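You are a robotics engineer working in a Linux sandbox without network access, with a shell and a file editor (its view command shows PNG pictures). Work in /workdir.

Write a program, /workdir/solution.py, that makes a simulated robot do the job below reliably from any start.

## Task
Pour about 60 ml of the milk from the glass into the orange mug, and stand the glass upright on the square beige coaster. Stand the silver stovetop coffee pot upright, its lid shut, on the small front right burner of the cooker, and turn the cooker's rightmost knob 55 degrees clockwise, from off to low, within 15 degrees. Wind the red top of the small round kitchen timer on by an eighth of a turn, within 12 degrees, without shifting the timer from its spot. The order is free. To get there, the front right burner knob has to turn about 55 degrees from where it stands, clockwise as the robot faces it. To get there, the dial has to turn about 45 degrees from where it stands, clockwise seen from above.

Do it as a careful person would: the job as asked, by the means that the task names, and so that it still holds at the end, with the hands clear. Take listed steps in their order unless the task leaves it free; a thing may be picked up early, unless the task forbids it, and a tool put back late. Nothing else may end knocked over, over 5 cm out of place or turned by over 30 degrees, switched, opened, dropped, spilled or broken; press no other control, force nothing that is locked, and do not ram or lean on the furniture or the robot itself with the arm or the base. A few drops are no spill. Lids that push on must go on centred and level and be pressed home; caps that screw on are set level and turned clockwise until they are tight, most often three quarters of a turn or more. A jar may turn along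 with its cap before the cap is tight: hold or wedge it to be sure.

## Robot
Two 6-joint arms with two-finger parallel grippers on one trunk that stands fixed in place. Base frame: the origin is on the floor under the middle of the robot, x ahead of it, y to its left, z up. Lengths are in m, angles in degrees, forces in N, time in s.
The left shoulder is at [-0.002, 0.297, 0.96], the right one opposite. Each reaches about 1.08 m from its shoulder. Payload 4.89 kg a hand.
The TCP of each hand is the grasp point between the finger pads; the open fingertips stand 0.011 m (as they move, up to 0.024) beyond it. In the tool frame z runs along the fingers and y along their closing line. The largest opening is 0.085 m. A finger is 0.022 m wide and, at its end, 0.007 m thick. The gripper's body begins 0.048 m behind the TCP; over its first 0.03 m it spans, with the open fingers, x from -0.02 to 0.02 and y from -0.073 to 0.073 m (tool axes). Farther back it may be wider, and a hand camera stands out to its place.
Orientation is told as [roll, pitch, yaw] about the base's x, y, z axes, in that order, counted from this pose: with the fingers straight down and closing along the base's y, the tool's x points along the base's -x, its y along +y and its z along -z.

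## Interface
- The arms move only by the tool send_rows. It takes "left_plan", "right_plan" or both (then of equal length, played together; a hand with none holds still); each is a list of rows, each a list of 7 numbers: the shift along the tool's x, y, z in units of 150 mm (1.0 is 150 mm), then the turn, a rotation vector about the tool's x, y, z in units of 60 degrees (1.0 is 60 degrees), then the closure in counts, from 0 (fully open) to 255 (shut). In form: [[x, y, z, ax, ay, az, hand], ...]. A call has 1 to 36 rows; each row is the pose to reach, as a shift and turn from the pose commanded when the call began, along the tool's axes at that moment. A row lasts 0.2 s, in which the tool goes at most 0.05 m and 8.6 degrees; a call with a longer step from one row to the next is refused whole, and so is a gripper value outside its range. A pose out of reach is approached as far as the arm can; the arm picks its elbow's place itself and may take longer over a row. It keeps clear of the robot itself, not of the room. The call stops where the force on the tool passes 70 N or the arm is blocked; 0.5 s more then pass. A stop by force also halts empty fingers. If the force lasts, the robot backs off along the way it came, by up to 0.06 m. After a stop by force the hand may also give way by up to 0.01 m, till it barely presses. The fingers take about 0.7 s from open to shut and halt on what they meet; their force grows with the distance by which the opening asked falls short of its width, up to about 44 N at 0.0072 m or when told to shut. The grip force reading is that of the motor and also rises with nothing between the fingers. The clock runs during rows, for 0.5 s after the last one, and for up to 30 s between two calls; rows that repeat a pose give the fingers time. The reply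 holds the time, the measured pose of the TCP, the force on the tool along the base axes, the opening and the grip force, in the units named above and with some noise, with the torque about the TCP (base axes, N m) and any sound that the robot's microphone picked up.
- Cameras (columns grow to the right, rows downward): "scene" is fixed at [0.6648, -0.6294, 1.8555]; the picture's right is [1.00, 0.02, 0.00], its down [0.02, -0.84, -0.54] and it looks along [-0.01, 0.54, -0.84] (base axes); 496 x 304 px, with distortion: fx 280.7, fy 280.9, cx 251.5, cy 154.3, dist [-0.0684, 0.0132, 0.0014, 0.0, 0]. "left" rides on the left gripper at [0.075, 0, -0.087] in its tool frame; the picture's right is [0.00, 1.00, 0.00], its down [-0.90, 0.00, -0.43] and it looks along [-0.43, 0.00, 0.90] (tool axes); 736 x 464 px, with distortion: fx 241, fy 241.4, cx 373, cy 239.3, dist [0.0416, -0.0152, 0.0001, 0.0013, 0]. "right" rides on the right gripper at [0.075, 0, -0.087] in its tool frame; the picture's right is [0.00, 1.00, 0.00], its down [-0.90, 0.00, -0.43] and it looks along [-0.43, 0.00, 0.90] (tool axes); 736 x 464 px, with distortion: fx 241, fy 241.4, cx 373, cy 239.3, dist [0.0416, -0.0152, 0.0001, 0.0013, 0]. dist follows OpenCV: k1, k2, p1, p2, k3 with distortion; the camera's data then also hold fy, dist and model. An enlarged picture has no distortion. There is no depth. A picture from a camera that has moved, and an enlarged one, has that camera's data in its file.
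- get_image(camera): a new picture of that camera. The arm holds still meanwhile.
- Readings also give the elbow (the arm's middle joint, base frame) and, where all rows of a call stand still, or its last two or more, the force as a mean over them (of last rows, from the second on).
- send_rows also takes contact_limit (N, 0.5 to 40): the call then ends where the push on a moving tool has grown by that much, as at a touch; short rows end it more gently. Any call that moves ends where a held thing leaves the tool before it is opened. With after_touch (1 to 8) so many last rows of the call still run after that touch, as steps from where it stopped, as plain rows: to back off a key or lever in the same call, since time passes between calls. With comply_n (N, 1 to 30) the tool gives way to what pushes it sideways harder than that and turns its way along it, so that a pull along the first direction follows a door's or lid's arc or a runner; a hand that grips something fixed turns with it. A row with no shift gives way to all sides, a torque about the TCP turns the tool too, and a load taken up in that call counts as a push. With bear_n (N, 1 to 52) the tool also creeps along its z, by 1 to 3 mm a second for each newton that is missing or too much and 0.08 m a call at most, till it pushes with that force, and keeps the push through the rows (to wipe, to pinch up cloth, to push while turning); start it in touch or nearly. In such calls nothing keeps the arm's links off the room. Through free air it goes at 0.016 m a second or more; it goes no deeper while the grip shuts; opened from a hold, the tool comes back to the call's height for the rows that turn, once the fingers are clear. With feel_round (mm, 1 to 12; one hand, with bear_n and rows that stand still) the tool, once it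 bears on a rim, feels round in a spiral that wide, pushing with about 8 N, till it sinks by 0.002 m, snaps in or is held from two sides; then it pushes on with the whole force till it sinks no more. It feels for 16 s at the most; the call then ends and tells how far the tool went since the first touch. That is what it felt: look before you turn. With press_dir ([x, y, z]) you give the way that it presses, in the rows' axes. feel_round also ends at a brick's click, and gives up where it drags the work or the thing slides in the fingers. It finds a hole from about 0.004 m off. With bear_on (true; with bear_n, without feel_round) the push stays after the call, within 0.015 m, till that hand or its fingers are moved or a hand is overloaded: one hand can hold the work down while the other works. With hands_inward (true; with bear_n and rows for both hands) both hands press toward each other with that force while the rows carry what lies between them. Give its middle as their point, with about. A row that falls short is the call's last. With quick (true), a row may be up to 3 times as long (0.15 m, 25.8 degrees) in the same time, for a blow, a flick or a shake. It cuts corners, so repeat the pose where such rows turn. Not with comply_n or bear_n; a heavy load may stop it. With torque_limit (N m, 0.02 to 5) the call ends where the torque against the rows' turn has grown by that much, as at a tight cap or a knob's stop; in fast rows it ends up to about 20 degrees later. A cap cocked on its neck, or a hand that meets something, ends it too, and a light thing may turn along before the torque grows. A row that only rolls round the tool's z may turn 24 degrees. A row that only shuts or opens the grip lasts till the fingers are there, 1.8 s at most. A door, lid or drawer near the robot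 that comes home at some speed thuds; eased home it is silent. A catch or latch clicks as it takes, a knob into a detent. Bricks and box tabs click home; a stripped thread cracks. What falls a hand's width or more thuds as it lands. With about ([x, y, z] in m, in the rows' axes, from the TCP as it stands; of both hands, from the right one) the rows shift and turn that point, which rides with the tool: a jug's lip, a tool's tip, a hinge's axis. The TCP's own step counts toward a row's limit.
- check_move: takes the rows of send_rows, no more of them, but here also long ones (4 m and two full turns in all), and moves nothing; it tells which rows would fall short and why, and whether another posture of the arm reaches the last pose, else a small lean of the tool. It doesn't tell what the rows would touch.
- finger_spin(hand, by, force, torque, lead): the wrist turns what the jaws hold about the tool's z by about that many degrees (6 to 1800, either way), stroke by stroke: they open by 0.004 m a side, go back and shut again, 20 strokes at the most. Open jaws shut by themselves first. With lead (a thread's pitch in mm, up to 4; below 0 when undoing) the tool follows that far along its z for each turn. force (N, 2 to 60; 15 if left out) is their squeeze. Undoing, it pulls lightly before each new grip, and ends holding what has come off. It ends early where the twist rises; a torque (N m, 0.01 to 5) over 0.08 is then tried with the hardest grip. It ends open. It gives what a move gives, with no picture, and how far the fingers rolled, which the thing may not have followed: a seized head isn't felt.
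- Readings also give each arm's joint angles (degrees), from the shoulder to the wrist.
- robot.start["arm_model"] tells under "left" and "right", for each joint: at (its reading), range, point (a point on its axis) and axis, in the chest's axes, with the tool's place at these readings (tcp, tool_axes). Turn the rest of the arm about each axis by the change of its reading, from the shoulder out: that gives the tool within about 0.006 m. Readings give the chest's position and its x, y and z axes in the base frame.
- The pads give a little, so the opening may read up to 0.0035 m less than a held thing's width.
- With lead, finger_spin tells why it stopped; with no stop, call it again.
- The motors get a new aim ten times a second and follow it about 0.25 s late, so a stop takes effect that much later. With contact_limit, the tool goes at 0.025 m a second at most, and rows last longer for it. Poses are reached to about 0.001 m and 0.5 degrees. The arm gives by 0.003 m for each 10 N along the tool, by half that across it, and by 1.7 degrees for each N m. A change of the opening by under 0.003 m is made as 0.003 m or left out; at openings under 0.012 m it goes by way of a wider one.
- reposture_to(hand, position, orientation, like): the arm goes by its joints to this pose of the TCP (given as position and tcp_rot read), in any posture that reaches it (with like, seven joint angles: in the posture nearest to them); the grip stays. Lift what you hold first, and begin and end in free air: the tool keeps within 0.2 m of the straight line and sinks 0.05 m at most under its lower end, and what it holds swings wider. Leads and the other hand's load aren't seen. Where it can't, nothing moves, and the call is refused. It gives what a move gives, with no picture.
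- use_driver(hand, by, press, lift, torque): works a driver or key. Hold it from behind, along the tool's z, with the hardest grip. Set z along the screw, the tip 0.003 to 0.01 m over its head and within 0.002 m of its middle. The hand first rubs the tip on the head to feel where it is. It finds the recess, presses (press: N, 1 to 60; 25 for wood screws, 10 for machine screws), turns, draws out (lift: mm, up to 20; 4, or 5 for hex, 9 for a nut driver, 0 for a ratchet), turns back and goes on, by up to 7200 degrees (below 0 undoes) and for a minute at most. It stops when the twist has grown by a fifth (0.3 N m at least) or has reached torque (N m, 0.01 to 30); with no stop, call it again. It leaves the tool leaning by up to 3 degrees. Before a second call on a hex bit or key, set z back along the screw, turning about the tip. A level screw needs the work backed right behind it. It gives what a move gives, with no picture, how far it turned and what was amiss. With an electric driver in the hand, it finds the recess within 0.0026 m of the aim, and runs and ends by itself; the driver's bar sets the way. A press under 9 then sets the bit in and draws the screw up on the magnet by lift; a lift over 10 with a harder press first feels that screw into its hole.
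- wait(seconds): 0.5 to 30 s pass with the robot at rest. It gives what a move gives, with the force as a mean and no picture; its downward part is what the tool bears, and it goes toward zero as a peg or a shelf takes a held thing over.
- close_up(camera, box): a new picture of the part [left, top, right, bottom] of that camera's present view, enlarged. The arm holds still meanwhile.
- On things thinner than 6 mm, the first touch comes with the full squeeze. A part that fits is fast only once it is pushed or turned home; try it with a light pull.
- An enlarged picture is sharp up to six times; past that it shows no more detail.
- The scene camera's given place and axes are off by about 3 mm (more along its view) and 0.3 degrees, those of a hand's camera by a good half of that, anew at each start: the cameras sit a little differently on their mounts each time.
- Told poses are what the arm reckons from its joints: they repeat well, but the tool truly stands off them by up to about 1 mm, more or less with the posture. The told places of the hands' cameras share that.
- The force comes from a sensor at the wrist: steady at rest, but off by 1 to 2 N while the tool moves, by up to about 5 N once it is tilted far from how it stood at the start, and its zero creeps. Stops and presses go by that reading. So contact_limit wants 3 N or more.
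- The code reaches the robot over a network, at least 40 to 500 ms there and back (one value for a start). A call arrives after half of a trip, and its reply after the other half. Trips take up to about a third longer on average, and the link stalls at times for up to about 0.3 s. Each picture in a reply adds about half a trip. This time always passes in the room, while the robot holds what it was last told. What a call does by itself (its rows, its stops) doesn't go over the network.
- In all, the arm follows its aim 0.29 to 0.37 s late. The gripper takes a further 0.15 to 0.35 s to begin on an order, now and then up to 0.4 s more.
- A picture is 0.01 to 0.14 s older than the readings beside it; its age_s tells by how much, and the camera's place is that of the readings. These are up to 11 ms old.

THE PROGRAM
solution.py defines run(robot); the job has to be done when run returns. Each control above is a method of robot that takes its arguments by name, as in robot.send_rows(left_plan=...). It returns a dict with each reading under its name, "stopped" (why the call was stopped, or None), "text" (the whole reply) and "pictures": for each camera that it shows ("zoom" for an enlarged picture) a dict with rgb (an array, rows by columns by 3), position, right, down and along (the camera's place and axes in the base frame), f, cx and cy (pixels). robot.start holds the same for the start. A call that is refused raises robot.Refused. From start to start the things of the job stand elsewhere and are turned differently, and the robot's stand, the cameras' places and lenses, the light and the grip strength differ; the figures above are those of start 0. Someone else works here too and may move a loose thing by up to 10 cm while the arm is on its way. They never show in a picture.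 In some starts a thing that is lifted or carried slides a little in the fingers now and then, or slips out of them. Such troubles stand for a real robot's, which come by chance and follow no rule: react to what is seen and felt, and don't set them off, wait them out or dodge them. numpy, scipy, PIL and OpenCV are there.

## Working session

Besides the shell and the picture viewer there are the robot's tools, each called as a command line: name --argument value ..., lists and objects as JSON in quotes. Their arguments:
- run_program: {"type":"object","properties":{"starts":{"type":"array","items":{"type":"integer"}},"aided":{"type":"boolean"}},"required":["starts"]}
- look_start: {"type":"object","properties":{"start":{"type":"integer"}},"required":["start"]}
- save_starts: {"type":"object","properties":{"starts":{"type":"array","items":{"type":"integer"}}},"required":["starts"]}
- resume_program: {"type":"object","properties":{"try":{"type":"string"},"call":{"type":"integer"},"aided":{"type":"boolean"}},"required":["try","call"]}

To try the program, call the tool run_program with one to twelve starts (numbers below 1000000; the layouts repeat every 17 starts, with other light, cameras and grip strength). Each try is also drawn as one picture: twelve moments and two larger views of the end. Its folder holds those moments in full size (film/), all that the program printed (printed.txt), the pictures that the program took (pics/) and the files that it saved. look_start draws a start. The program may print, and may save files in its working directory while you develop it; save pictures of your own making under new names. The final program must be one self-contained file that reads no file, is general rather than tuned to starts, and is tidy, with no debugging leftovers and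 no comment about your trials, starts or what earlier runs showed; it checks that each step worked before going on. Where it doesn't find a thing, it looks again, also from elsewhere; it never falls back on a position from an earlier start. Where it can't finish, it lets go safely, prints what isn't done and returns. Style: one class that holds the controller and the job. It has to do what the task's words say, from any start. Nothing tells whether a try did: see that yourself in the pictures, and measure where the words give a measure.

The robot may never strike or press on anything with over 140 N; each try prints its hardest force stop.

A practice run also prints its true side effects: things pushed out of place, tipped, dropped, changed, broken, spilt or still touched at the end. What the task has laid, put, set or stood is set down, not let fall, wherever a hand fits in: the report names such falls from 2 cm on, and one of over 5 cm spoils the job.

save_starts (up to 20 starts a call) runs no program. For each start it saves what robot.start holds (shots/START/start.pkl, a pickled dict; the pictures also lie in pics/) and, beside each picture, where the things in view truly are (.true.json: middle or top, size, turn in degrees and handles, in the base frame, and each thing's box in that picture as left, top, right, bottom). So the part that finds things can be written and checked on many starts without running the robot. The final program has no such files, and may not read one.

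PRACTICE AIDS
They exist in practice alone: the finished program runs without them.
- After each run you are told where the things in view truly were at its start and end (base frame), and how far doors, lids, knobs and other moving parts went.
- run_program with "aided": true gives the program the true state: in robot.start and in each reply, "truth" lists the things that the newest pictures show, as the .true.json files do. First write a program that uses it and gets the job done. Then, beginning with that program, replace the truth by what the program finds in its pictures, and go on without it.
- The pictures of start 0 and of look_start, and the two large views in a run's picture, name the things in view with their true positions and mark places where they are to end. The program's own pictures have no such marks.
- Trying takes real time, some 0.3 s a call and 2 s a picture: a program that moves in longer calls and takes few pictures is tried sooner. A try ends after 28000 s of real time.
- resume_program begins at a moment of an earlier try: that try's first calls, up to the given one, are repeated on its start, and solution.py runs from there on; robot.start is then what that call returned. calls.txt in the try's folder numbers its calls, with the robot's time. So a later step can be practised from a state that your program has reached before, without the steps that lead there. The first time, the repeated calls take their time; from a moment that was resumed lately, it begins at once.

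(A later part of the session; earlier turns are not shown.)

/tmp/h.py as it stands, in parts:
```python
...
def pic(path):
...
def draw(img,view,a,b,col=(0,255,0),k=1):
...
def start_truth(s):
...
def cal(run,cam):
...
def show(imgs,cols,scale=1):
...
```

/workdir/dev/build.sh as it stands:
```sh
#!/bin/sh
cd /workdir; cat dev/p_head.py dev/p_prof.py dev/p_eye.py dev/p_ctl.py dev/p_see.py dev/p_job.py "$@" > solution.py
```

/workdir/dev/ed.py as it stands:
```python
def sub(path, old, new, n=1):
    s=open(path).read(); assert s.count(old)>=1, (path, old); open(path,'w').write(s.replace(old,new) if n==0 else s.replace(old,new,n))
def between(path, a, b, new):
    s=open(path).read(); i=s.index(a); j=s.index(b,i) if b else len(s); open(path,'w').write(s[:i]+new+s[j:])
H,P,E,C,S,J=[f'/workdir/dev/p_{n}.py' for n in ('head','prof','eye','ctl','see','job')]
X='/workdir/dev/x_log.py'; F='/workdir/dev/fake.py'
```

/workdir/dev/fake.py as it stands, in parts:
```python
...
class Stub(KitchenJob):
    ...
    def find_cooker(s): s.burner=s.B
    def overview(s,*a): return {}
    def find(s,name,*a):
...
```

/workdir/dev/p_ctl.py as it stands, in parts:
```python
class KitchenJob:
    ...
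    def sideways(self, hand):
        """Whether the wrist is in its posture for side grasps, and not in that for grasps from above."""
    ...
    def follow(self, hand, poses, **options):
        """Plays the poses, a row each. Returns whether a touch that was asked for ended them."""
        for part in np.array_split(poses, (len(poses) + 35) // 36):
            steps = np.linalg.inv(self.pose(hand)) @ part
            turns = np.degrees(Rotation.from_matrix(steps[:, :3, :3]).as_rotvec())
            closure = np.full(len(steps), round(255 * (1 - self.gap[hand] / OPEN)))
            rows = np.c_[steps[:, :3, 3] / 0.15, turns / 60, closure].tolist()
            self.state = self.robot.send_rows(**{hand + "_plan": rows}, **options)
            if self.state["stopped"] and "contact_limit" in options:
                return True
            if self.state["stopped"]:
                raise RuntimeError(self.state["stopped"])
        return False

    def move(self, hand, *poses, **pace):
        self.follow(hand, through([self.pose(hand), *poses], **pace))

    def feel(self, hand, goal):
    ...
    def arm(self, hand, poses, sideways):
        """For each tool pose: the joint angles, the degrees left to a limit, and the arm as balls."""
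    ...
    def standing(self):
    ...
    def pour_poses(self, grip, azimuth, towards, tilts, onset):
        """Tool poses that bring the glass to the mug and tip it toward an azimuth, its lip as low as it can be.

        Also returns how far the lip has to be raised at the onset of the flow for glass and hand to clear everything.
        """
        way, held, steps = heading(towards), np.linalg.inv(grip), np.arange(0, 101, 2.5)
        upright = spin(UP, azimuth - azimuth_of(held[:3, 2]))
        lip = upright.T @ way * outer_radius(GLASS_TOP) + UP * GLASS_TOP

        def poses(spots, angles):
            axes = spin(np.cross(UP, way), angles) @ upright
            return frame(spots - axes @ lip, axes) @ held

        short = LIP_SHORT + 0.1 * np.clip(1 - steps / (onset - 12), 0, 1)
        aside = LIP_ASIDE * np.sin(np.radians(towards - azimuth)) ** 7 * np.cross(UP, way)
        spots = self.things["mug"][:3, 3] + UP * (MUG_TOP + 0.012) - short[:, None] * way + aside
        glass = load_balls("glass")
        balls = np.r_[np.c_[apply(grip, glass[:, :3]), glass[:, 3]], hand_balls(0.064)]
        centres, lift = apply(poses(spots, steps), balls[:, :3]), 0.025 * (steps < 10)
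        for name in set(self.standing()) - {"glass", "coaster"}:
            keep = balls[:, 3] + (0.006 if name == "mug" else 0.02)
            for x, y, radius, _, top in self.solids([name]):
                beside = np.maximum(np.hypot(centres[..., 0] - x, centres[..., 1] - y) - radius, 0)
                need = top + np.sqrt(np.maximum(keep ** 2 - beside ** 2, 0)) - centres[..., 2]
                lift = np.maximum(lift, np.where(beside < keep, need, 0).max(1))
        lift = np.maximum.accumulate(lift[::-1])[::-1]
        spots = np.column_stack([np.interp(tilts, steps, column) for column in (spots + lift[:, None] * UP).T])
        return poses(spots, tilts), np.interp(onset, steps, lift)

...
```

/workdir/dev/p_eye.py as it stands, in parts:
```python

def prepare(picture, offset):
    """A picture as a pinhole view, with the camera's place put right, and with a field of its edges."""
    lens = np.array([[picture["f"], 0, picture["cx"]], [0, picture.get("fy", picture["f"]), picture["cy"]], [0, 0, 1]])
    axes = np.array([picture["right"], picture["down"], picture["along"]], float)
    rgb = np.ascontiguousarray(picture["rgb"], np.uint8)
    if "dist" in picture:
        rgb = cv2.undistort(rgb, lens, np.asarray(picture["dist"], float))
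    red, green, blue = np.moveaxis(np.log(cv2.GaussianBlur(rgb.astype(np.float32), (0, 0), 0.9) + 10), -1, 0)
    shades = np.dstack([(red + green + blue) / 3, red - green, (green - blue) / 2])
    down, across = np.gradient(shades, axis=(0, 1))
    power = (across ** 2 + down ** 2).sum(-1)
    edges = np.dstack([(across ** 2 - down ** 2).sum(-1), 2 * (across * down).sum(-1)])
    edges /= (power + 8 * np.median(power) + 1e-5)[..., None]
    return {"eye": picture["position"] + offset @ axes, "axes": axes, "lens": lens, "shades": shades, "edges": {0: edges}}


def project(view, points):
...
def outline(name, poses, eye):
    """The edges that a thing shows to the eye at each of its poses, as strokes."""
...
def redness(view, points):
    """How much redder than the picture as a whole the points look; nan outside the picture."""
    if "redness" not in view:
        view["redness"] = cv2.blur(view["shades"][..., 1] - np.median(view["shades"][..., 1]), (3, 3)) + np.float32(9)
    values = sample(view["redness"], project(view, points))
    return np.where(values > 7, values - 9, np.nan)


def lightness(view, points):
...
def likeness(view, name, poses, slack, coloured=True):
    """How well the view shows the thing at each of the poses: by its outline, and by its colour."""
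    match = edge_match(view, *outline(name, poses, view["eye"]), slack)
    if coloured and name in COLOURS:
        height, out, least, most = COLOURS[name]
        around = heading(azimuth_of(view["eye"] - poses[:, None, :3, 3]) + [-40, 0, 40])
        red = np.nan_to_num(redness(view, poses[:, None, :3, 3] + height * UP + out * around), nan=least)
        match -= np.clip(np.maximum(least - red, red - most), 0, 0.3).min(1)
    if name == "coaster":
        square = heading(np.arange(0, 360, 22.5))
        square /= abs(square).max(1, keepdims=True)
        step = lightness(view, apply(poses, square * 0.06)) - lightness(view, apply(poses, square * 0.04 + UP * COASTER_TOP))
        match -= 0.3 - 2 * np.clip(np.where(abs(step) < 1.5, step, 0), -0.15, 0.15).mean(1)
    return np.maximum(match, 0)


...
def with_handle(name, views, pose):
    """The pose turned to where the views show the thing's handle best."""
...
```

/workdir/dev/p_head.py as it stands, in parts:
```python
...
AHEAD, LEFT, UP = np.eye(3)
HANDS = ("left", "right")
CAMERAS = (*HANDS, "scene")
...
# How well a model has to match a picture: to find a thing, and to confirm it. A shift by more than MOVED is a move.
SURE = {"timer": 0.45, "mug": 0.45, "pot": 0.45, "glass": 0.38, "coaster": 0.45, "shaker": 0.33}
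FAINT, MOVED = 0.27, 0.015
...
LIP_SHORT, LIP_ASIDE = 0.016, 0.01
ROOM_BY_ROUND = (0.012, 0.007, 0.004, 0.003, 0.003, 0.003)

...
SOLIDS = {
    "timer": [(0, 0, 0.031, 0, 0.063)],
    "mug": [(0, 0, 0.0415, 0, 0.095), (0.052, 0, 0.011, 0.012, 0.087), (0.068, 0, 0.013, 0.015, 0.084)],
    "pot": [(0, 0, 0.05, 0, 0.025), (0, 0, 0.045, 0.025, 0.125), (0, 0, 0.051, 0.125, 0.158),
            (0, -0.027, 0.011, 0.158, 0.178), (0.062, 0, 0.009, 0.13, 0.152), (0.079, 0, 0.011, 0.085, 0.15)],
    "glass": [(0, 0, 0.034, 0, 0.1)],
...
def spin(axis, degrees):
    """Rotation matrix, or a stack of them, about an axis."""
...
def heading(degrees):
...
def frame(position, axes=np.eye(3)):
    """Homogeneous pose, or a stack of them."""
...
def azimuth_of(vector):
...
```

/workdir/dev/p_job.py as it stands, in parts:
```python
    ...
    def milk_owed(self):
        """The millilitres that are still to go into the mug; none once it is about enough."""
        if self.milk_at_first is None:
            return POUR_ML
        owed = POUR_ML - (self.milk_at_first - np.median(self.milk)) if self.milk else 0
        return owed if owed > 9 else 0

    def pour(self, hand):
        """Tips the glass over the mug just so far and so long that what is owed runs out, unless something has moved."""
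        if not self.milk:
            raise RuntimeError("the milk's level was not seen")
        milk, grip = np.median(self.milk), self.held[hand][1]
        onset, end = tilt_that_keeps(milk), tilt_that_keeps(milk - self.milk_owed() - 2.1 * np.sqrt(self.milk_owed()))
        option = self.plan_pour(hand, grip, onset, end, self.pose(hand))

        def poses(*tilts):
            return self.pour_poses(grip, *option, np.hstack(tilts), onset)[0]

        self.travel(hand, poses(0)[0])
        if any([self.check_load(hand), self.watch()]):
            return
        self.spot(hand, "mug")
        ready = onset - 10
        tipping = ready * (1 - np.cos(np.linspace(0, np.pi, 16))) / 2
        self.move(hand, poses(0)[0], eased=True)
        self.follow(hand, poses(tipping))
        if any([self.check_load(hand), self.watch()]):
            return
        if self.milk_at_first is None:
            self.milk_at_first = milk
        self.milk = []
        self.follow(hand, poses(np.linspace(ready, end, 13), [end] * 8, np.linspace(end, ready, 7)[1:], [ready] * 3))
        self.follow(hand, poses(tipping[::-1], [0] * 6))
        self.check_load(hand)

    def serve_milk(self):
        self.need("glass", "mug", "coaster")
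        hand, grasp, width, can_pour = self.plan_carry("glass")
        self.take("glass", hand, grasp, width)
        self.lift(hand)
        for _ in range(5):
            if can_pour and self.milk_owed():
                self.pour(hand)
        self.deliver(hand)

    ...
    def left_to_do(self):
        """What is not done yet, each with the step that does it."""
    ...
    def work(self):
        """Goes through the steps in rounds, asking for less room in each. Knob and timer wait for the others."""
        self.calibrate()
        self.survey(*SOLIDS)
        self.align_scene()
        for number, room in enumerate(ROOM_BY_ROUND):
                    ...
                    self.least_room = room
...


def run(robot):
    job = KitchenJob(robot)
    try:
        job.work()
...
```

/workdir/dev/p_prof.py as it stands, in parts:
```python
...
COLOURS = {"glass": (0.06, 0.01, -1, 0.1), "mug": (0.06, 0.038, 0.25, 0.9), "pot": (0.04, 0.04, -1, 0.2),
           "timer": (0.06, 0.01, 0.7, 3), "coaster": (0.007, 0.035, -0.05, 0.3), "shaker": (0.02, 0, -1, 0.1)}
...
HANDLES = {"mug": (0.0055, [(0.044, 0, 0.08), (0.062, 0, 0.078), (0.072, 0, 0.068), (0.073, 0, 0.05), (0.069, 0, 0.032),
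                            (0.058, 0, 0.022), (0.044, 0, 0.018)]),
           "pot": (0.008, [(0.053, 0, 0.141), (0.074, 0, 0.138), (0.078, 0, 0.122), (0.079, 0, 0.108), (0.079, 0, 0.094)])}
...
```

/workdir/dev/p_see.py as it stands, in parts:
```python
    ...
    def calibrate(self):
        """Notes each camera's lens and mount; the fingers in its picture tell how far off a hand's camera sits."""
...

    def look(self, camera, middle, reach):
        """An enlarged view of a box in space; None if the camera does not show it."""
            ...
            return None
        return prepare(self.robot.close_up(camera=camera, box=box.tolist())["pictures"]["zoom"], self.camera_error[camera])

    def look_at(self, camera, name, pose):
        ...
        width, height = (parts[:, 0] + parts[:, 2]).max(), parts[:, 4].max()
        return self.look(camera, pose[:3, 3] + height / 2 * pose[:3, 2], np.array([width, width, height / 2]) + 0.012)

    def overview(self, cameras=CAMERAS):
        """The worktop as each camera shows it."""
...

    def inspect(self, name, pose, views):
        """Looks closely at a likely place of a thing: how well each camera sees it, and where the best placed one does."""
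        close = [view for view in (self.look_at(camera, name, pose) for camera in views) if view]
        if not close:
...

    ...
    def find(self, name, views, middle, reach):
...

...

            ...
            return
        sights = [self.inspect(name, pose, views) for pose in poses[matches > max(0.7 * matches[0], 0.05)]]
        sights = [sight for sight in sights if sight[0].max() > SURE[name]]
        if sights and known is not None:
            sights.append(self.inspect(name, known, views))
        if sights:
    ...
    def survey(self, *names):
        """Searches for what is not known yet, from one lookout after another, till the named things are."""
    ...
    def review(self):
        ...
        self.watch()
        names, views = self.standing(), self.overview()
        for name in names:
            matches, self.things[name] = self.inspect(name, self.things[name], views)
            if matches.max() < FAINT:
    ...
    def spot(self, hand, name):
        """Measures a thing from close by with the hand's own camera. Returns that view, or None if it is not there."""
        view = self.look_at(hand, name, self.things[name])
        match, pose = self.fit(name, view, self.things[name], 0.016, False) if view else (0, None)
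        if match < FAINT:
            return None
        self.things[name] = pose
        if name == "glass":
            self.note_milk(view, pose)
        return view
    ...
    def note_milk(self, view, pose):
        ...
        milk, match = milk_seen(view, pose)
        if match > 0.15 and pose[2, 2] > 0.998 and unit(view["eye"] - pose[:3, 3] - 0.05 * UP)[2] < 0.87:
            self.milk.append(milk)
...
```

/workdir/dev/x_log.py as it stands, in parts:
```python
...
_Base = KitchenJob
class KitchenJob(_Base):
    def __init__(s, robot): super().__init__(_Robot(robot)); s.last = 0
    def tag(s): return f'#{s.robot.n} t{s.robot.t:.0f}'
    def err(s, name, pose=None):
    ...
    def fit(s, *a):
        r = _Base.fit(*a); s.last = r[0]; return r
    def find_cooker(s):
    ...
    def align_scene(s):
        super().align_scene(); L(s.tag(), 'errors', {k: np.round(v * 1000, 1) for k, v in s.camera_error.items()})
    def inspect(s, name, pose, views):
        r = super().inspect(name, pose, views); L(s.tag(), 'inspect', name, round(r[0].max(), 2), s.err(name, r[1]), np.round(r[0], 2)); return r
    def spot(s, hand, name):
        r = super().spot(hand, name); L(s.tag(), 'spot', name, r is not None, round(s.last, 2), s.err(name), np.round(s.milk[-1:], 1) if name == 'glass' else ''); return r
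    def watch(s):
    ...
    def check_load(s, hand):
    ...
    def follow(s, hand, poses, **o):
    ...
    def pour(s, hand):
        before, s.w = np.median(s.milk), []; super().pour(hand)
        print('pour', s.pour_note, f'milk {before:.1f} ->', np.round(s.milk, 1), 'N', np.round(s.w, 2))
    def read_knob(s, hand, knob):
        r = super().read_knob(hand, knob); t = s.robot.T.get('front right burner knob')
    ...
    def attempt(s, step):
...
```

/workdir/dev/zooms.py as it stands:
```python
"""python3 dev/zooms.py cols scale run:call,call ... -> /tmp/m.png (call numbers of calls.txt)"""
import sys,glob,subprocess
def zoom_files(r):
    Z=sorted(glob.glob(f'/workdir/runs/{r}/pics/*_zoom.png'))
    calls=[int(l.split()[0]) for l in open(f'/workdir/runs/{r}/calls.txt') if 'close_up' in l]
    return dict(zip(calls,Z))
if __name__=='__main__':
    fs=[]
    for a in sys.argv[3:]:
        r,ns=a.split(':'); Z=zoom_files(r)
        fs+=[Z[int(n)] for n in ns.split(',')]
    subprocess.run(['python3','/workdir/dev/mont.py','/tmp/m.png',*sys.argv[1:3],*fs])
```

View /tmp/m.png

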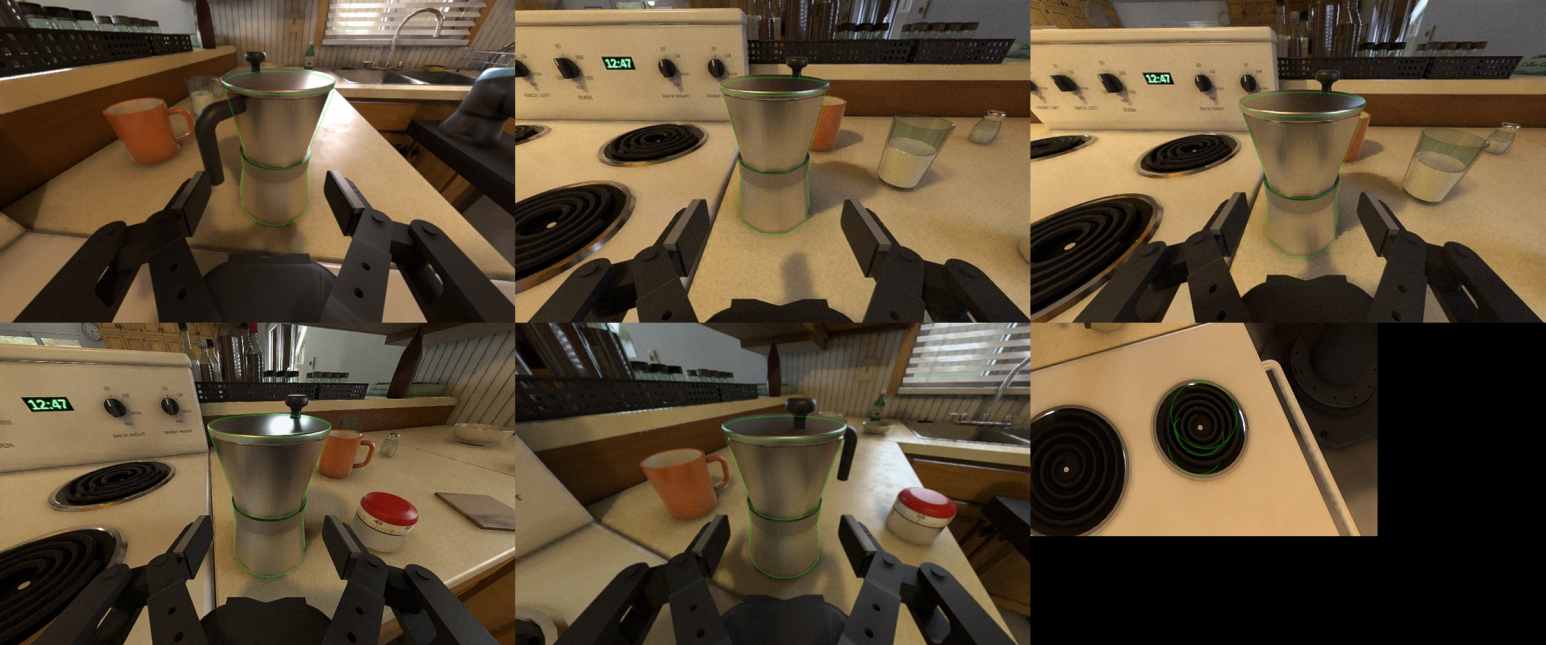

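```bash
cd /workdir; cat > /tmp/t6.py <<'EOF'
exec(open('/tmp/h.py').read())
import re,os,collections
D=collections.defaultdict(list)
for run in sorted(os.listdir('/workdir/runs')):
    if run[:3] not in('011','012'): continue
    for l in open(f'/workdir/runs/{run}/log.txt'):
        m=re.match(r'#(\d+) t(\d+) inspect (\w+) [\d.]+ \[([^\]]*)\] yaw (\S+)(?: err \[([^\]]*)\])?.*\[([^\]]*)\]$',l)
        if m:
            p=np.array(m[4].split(),float); e=np.array((m[6] or '0 0 0').split(),float)/1000; sc=np.array(m[7].split(),float); n=len(sc); name=m[3]
            true=np.hypot(*e[:2])<0.02
            for c,s in zip(range(int(m[1])-n+1,int(m[1])+1),sc):
                if s<0.3: continue
                v=prepare(pic(zoom_files(run)[c]),np.zeros(3)); h,out,_,_=COLOURS[name]
                pts=p+h*UP+out*heading(azimuth_of(v['eye']-p)+np.array([-40,0,40]))
                D[name,true].append((round(float(lightness(v,pts).max()-np.median(v['shades'][...,0])),2),round(float(lightness(v,pts).max()),2),run,c,s))
for k in sorted(D): 
    r=sorted(D[k]); print(k,len(r),r[:4] if k[1] else r, sorted(x[1] for x in r)[:4])
EOF
python3 /tmp/t6.py | sed 's/np.float64//g;s/np.True_/T/;s/np.False_/F/'
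```

```text
('coaster', F) 11 [(-0.9, 3.71, '012_start37', 138, (0.39)), (-0.9, 3.88, '012_start37', 114, (0.38)), (-0.88, 3.86, '012_start37', 110, (0.37)), (-0.67, 4.02, '012_start49', 72, (0.33)), (-0.64, 3.84, '012_start41', 58, (0.38)), (-0.63, 3.85, '012_start41', 158, (0.38)), (-0.62, 3.86, '012_start41', 108, (0.37)), (-0.57, 3.86, '012_start41', 326, (0.36)), (-0.23, 4.74, '011_start32', 141, (0.77)), (-0.22, 4.74, '011_start32', 70, (0.76)), (-0.22, 4.74, '011_start32', 107, (0.76))] [3.71, 3.84, 3.85, 3.86]
('coaster', T) 127 [(-0.61, 3.88, '012_start41', 236, (0.36)), (-0.61, 3.94, '012_start41', 275, (0.39)), (-0.61, 4.23, '012_start38', 22, (0.58)), (-0.6, 3.99, '012_start41', 21, (0.35))] [3.88, 3.89, 3.94, 3.94]
('glass', T) 83 [(-0.19, 4.75, '011_start28', 159, (0.63)), (-0.16, 4.54, '012_start41', 233, (0.46)), (-0.15, 4.49, '011_start28', 157, (0.41)), (-0.15, 4.56, '012_start41', 194, (0.44))] [4.38, 4.44, 4.46, 4.47]
('mug', T) 81 [(-0.56, 4.01, '011_start31', 12, (0.79)), (-0.55, 4.07, '012_start41', 12, (0.64)), (-0.55, 4.33, '011_start52', 12, (0.76)), (-0.52, 4.21, '012_start41', 88, (0.66))] [4.01, 4.04, 4.07, 4.12]
('pot', F) 3 [(-1.32, 3.49, '012_start51', 19, (0.69)), (0.06, 4.81, '012_start51', 18, (0.32)), (0.07, 5.03, '012_start46', 18, (0.44))] [3.49, 4.81, 5.03]
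('pot', T) 83 [(-0.35, 4.5, '012_start37', 55, (0.58)), (-0.3, 4.51, '012_start41', 269, (0.58)), (-0.29, 4.62, '012_start41', 230, (0.62)), (-0.28, 4.45, '012_start36', 15, (0.67))] [4.45, 4.45, 4.5, 4.51]
('shaker', T) 79 [(-1.01, 3.41, '011_start28', 86, (0.39)), (-0.99, 3.53, '011_start28', 84, (0.4)), (-0.85, 4.4, '012_start49', 25, (0.66)), (-0.35, 4.4, '012_start36', 25, (0.66))] [3.41, 3.53, 4.35, 4.36]
('timer', T) 91 [(-1.2, 3.95, '011_start30', 8, (0.77)), (-1.17, 3.86, '012_start49', 8, (0.75)), (-1.14, 4.02, '012_start38', 9, (0.74)), (-1.13, 3.87, '012_start38', 8, (0.75))] [3.41, 3.49, 3.58, 3.58]
```

```bash
cd /workdir; cat > /tmp/e3.py <<'EOF'
exec(open('/workdir/dev/ed.py').read())
sub(E,'def prepare(picture, offset):','def prepare(picture, offset, blur=0.9):')
sub(E,'(0, 0), 0.9) + 10)','(0, 0), blur) + 10)')
sub(E,'''        red = np.nan_to_num(redness(view, poses[:, None, :3, 3] + height * UP + out * around), nan=least)
        match -= np.clip(np.maximum(least - red, red - most), 0, 0.3).min(1)
''','''        probes = poses[:, None, :3, 3] + height * UP + out * around
        red = np.nan_to_num(redness(view, probes), nan=least)
        match -= np.clip(np.maximum(least - red, red - most), 0, 0.3).min(1)
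        if name == "pot":
            match -= 0.4 * (lightness(view, probes).max(1) < view["usual"][0] - 0.8)
''')
sub(E,'''    return {"eye": picture["position"] + offset @ axes, "axes": axes, "lens": lens, "shades": shades, "edges": {0: edges}}
''','''    return {"eye": picture["position"] + offset @ axes, "axes": axes, "lens": lens, "shades": shades,
            "usual": np.median(shades[::4, ::4], (0, 1)), "edges": {0: edges}}
''')
sub(E,'np.median(view["shades"][..., 1]), (3, 3))','view["usual"][1], (3, 3))')
sub(S,'def look(self, camera, middle, reach):','def look(self, camera, middle, reach, blur=0.9):')
sub(S,'["pictures"]["zoom"], self.camera_error[camera])','["pictures"]["zoom"], self.camera_error[camera], blur)')
sub(S,'np.array([width, width, height / 2]) + 0.012)','np.array([width, width, height / 2]) + 0.012, 1.8)')
sub(H,'SURE = {"timer": 0.45, "mug": 0.45, "pot": 0.45, "glass": 0.38, "coaster": 0.45, "shaker": 0.33}','SURE = {"timer": 0.55, "mug": 0.55, "pot": 0.54, "glass": 0.48, "coaster": 0.6, "shaker": 0.42}')
sub(S,'''        view = self.look_at(hand, name, self.things[name])
        match, pose = self.fit(name, view, self.things[name], 0.016, False) if view else (0, None)
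        if match < FAINT:
            return None
''','''        view = self.look_at(hand, name, self.things[name])
        if view is None:
            return None
        (match, pose), (farther, _) = (self.fit(name, view, self.things[name], reach, False) for reach in (0.016, 0.05))
        if match < max(FAINT, farther - 0.1):
            return None
''')
sub(S,'if match > 0.15 and pose[2, 2]','if match > 0.2 and pose[2, 2]')
sub(J,'2.1 * np.sqrt','1.7 * np.sqrt')
sub(C,'(0.006 if name == "mug" else 0.02)','(0.008 if name == "mug" else 0.02)')
sub(J,'''        """Tips the glass over the mug just so far and so long that what is owed runs out, unless something has moved."""''',
'''        """Tips the glass over the mug just so far and so long that what is owed runs out.

        Returns False, with nothing poured, if the glass has slid or something has been moved meanwhile.
        """''')
sub(J,'''            return
        self.spot(hand, "mug")
''','''            return False
        mug = self.things["mug"]
        self.spot(hand, "mug")
        self.things["mug"] = (mug + self.things["mug"]) / 2
''')
sub(J,'''            return
        if self.milk_at_first is None:''','''            return False
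        if self.milk_at_first is None:''')
sub(J,'''        self.follow(hand, poses(tipping[::-1], [0] * 6))
        self.check_load(hand)
''','''        self.follow(hand, poses(tipping[::-1], [0] * 6))
        self.check_load(hand)
        return True
''')
sub(J,'''        for _ in range(5):
            if can_pour and self.milk_owed():
                self.pour(hand)
''','''        for _ in range(5):
            if not can_pour or not self.milk_owed() or self.pour(hand):
                break
''')
between(J,'''        """Goes through the steps in rounds''','''

def run(''','''        """Goes through the open steps in rounds, asking for less room in each. Knob and timer come last."""
        self.calibrate()
        self.survey(*SOLIDS)
        self.align_scene()
        steps = self.place_pot, self.serve_milk, self.turn_knob, self.wind_timer
        for room, step in (*product(ROOM_BY_ROUND, steps[:2]), *product(ROOM_BY_ROUND, steps)):
            if step in self.left_to_do().values():
                self.least_room = room
                self.attempt(step)
''')
sub(H,'ROOM_BY_ROUND = (0.012, 0.007, 0.004, 0.003, 0.003, 0.003)','ROOM_BY_ROUND = (0.012, 0.007, 0.003, 0.003)')
sub(X,"before, s.w = np.median(s.milk), []; super().pour(hand)","before, s.w = np.median(s.milk), []; r = super().pour(hand)")
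sub(X,"'N', np.round(s.w, 2))\n","'N', np.round(s.w, 2)); return r\n")
sub(X,"r = _Base.fit(*a); s.last = r[0]; return r","r = _Base.fit(*a); s.far, s.last = r[0], s.far if a[3] > 0.03 else r[0]; return r")
sub(X,"s.last = 0","s.last = s.far = 0")
sub(X,"round(s.last, 2), s.err(name),","round(s.last, 2), s.err(name), f'far {s.far:.2f}',")
EOF
python3 /tmp/e3.py && dev/build.sh dev/x_log.py && cat > /tmp/t7.py <<'EOF'
exec(open('/tmp/h.py').read())
import re,os,collections
D=collections.defaultdict(list); imgs=[]
for run in sorted(os.listdir('/workdir/runs')):
    if run[:3] not in('011','012'): continue
    for l in open(f'/workdir/runs/{run}/log.txt'):
        m=re.match(r'#(\d+) t(\d+) inspect (\w+) [\d.]+ \[([^\]]*)\] yaw (\S+)(?: err \[([^\]]*)\])?.*\[([^\]]*)\]$',l)
        if m:
            p=np.array(m[4].split(),float); e=np.array((m[6] or '0 0 0').split(),float)/1000; sc=np.array(m[7].split(),float); n=len(sc); name=m[3]
            if np.hypot(*e[:2])<0.025: continue
            r=[]
            for c in range(int(m[1])-n+1,int(m[1])+1):
                P=frame(p,spin(UP,float(m[5]))); pp=pic(zoom_files(run)[c]); v=prepare(pp,np.zeros(3),1.8); mm,f=KitchenJob.fit(name,v,P,0.012); r.append(round(float(mm),2))
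                if mm>0.42 and name=='coaster':
                    im=pp['rgb'].copy(); a,b=outline(name,f[None],v['eye']); draw(im,v,a[0],b[0]); imgs.append(im)
            D[name].append((max(r),run,m[1],r))
for k in D: print(k,sorted(D[k])[::-1][:6])
show(imgs[:8],4,0.55)
EOF
python3 /tmp/t7.py
```

```text
shaker [(0.38, '012_start45', '78', [0.38, 0.1, 0.13]), (0.36, '012_start45', '75', [0.36, 0.1, 0.15]), (0.29, '011_start29', '153', [0.29, 0.16, 0.06]), (0.28, '012_start51', '91', [0.28]), (0.28, '011_start29', '156', [0.28, 0.16, 0.06]), (0.27, '012_start45', '96', [0.27, 0.13, 0.12])]
coaster [(0.49, '012_start37', '114', [0.06, 0.49]), (0.47, '012_start37', '110', [0.06, 0.47]), (0.44, '012_start41', '158', [0.0, 0.44]), (0.44, '012_start41', '108', [0.0, 0.44]), (0.43, '012_start41', '58', [0.0, 0.43]), (0.43, '012_start41', '326', [0.0, 0.43])]
pot [(0.69, '012_start51', '19', [0.0, 0.38, 0.69]), (0.47, '012_start46', '19', [0.24, 0.47, 0.15])]
```

View /tmp/m.png

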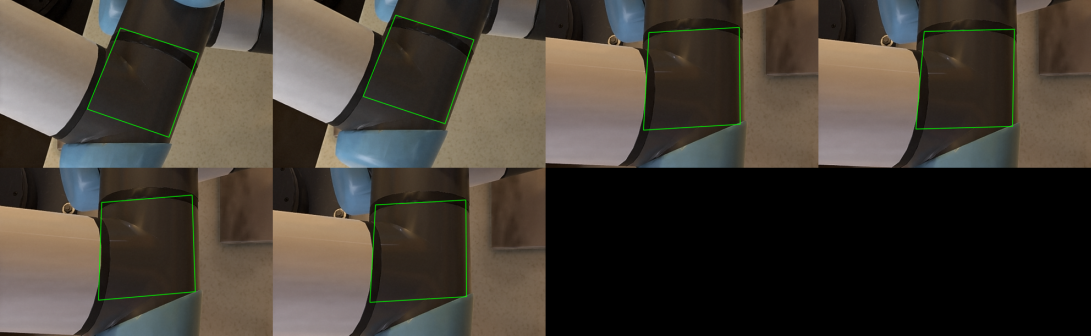

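```bash
cd /workdir; cat > /tmp/e4.py <<'EOF'
exec(open('/workdir/dev/ed.py').read())
sub(E,'lightness(view, probes).max(1) <','np.median(lightness(view, probes), 1) <')
sub(J,'''        self.spot(hand, "mug")
''','''        if self.spot(hand, "mug") is None and self.inspect("mug", mug, CAMERAS)[0].max() < SURE["mug"]:
            raise RuntimeError("the mug is not where it was")
''')
sub(S,'def inspect(self, name, pose, views):','def inspect(self, name, pose, cameras=CAMERAS):')
sub(S,'for camera in views) if view]','for camera in cameras) if view]')
sub(S,'def inspect(self, name, pose, cameras=CAMERAS):','def inspect(self, name, pose):')
sub(S,'for camera in cameras) if view]','for camera in CAMERAS) if view]')
sub(S,'self.inspect(name, pose, views)','self.inspect(name, pose)')
sub(S,'self.inspect(name, known, views)','self.inspect(name, known)')
sub(S,'self.inspect(name, self.things[name], views)','self.inspect(name, self.things[name])')
sub(S,'names, views = self.standing(), self.overview()','names = self.standing()')
sub(J,'self.inspect("mug", mug, CAMERAS)','self.inspect("mug", mug)')
sub(X,'def inspect(s, name, pose, views):','def inspect(s, name, pose):')
sub(X,'super().inspect(name, pose, views)','super().inspect(name, pose)')
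EOF
python3 /tmp/e4.py && dev/build.sh dev/x_log.py && cat > /tmp/t8.py <<'EOF'
exec(open('/tmp/h.py').read())
import re,os,collections
D=collections.defaultdict(list)
for run in sorted(os.listdir('/workdir/runs')):
    if run[:3] not in('011','012'): continue
    for l in open(f'/workdir/runs/{run}/log.txt'):
        m=re.match(r'#(\d+) t(\d+) inspect (\w+) [\d.]+ \[([^\]]*)\] yaw (\S+)(?: err \[([^\]]*)\])?.*\[([^\]]*)\]$',l)
        if m and int(m[2])<8:
            p=np.array(m[4].split(),float); e=np.array((m[6] or '0 0 0').split(),float)/1000; sc=np.array(m[7].split(),float); n=len(sc); name=m[3]
            r=[];V=[]
            for c in range(int(m[1])-n+1,int(m[1])+1):
                P=frame(p,spin(UP,float(m[5]))); pp=pic(zoom_files(run)[c]); cam='scene' if pp['position'][2]>1.6 else 'left' if pp['position'][1]>-0.03 else 'right'
                v=prepare(pp,cal(run,cam),1.8); V.append(v); mm,f=KitchenJob.fit(name,v,P,0.012); r.append(round(float(mm),2))
            dy=0
            if name in HANDLES: dy=round((azimuth_of(with_handle(name,V,frame(p))[:3,0])-azimuth_of(start_truth(int(run.split('start')[1]))[name][:3,0])+180)%360-180)
            D[name,bool(np.hypot(*e[:2])<0.025)].append((max(r),run[4:],r,dy))
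for k in sorted(D): print(k,sorted(D[k])[:4],[x[3] for x in D[k]] if k[0] in HANDLES else '')
EOF
python3 /tmp/t8.py
```

```text
('coaster', False) [(0.27, 'start31', [0.05, 0.27, 0.26], 0)] 
('coaster', True) [(0.62, 'start31', [0.62, 0.53, 0.59], 0), (0.7, 'start37', [0.58, 0.49, 0.7], 0), (0.77, 'start50', [0.68, 0.77, 0.73], 0), (0.78, 'start50', [0.66, 0.78, 0.73], 0)] 
('glass', True) [(0.61, 'start46', [0.56, 0.61, 0.33], 0), (0.67, 'start37', [0.67, 0.63, 0.63], 0), (0.7, 'start39', [0.7, 0.64, 0.69], 0), (0.71, 'start34', [0.57, 0.71, 0.58], 0)] 
('mug', True) [(0.8, 'start51', [0.5, 0.77, 0.8], 0), (0.81, 'start39', [0.7, 0.81, 0.81], 0), (0.83, 'start41', [0.7, 0.78, 0.83], -2), (0.83, 'start50', [0.63, 0.83, 0.81], -1)] [2, -2, 1, 0, 1, 8, -1, -1, 2, 4, 0, 0, 2, -2, 0, 0, 1, 0]
('pot', False) [(0.38, 'start51', [0.0, 0.37, 0.38], -27), (0.46, 'start46', [0.24, 0.46, 0.15], -45)] [-45, -27]
('pot', True) [(0.68, 'start28', [0.68, 0.67, 0.58], 0), (0.7, 'start34', [0.7, 0.68, 0.62], -1), (0.73, 'start45', [0.73, 0.58, 0.68], 0), (0.74, 'start29', [0.69, 0.74, 0.57], 5)] [0, 5, 1, 2, 2, -1, -1, -1, 1, -1, 0, -3, -2, -1, 0, -2, -3, 2]
('shaker', True) [(0.22, 'start30', [0.22, 0.17, 0.16], 0), (0.52, 'start52', [0.51, 0.52], 0), (0.54, 'start28', [0.54, 0.51], 0), (0.54, 'start30', [0.54, 0.49], 0)] 
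('timer', True) [(0.82, 'start28', [0.8, 0.82, 0.8], 0), (0.82, 'start31', [0.82, 0.82, 0.73], 0), (0.84, 'start29', [0.84, 0.84, 0.73], 0), (0.84, 'start36', [0.77, 0.83, 0.84], 0)] 
```

```bash
cd /workdir; grep -E "inspect coaster" runs/011_start31/log.txt runs/012_start37/log.txt | head -8 | cut -c1-150; grep "inspect shaker" runs/011_start30/log.txt | head -3; python3 dev/zooms.py 3 0.6 011_start31:20,21,22 012_start37:20,21,22
```

```text
runs/011_start31/log.txt:#22 t4 inspect coaster 0.52 [ 0.495 -0.386  0.91 ] yaw 3 err [-0.8 -0.2  0. ] [0.52 0.39 0.52]
runs/011_start31/log.txt:#25 t4 inspect coaster 0.19 [ 0.688 -0.055  0.91 ] yaw 24 err [192.2 330.5   0. ] [0.   0.19 0.18]
runs/012_start37/log.txt:#22 t3 inspect coaster 0.65 [ 0.444 -0.41   0.91 ] yaw 17 err [-4.   1.3  0. ] [0.5  0.41 0.65]
runs/012_start37/log.txt:#61 t39 inspect coaster 0.67 [ 0.447 -0.412  0.91 ] yaw 16 err [-1.5 -1.2  0. ] [0.48 0.44 0.67]
runs/012_start37/log.txt:#110 t110 inspect coaster 0.37 [ 0.488 -0.386  0.91 ] yaw -9 err [40.  25.4  0. ] [0.   0.37]
runs/012_start37/log.txt:#112 t110 inspect coaster 0.5 [ 0.451 -0.411  0.91 ] yaw 17 err [3. 0. 0.] [0.5  0.05]
runs/012_start37/log.txt:#114 t110 inspect coaster 0.38 [ 0.488 -0.386  0.91 ] yaw -9 err [40.  25.4  0. ] [0.   0.38]
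runs/012_start37/log.txt:#116 t110 inspect coaster 0.5 [ 0.451 -0.411  0.91 ] yaw 17 err [3. 0. 0.] [0.5  0.04]
#27 t5 inspect shaker 0.44 [ 0.937 -0.447  0.91 ] yaw 0 [0.44 0.39]
#29 t5 inspect shaker 0.44 [ 0.938 -0.448  0.91 ] yaw 0 [0.44 0.39]
#32 t5 inspect shaker 0.2 [ 0.99  -0.186  0.91 ] yaw 0 [0.2  0.11 0.16]
```

View /tmp/m.png

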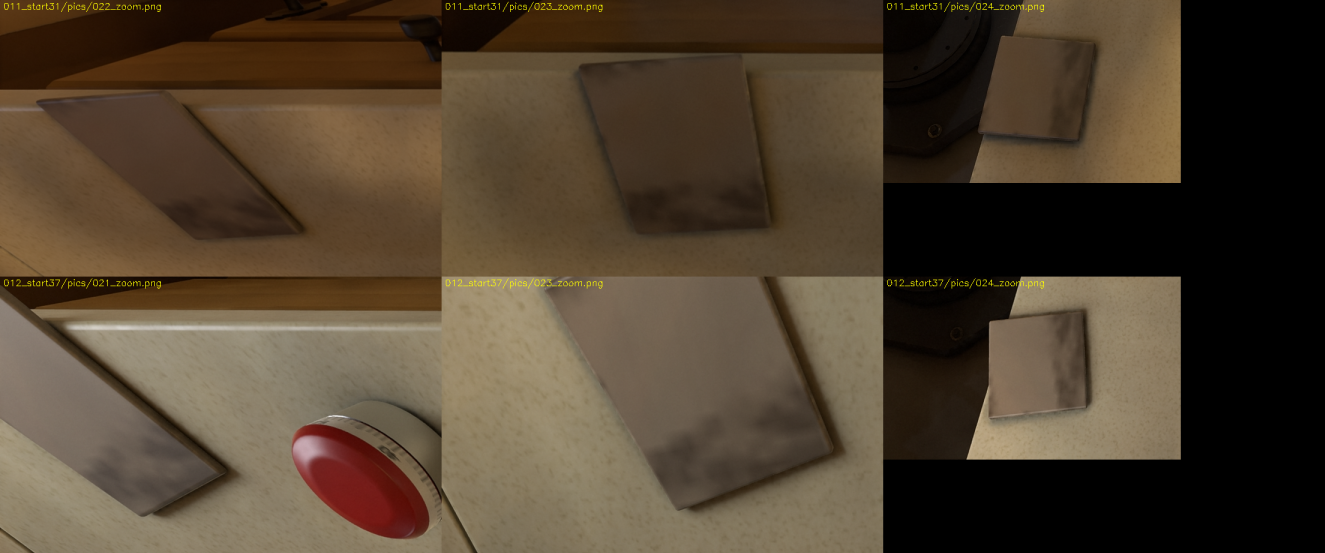

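```bash
cd /workdir; cat > /tmp/e5.py <<'EOF'
exec(open('/workdir/dev/ed.py').read())
between(S,'    def look(self','    def overview(','''    def camera_pose(self, camera):
        mount = self.cameras[camera][0]
        return self.pose(camera) @ mount if camera in HANDS else mount

    def look(self, camera, middle, reach, blur=0.9):
        """An enlarged view of a box in space; None if the camera does not show it."""
        place, (_, lens, size) = self.camera_pose(camera), self.cameras[camera]
        corners = middle + reach * np.array(list(product((-1, 1), repeat=3)))
        pixels = project({"eye": place[:3, 3], "axes": place[:3, :3].T, "lens": lens}, corners)
        box = np.clip(np.r_[pixels.min(0), pixels.max(0)], 0, size * 2).astype(int)
        if (box[2:] - box[:2]).min() < 20 or ((corners - place[:3, 3]) @ place[:3, 2]).max() < 0.05:
            return None
        picture = self.robot.close_up(camera=camera, box=box.tolist())["pictures"]["zoom"]
        return prepare(picture, self.camera_error[camera], blur)

    def look_at(self, camera, name, pose):
        """An enlarged view of a thing; None also if an arm is in the way."""
        parts = np.array(SOLIDS[name])
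        width, height = (parts[:, 0] + parts[:, 2]).max(), parts[:, 4].max()
        middle = pose[:3, 3] + height / 2 * pose[:3, 2]
        sight = np.linspace(self.camera_pose(camera)[:3, 3], middle, 60)
        for hand in HANDS:
            _, _, centres, radii = self.arm(hand, self.pose(hand)[None], self.sideways(hand))
            if (np.linalg.norm(sight[:, None] - centres, axis=-1) < radii).any():
                return None
        return self.look(camera, middle, np.array([width, width, height / 2]) + 0.012, 1.8)

''')
sub(H,'"coaster": 0.6, "shaker": 0.42','"coaster": 0.5, "shaker": 0.42')
EOF
python3 /tmp/e5.py && dev/build.sh dev/x_log.py && python3 dev/fake.py 1 9
```

```text
1 [] sim 145 cpu 1 way:19 take_pot:l16 set_down_pot:l42 pot:l81.0/ take_glass:r14 set_down_glass:r25 pour:r35 gamma:60 lift 15 glass:r63.5/ turn_knob:l34 wind_timer:r46 [] []
9 [] sim 154 cpu 1 take_pot:l39 turn_pot:l39 swing:-112 pot:l16.0/l81.0/ way:24 set_down_pot:l42 take_glass:r22 set_down_glass:r50 pour:r23 gamma:80 lift 27 glass:r65.5/ turn_knob:l29 wind_timer:r46 [] []
```

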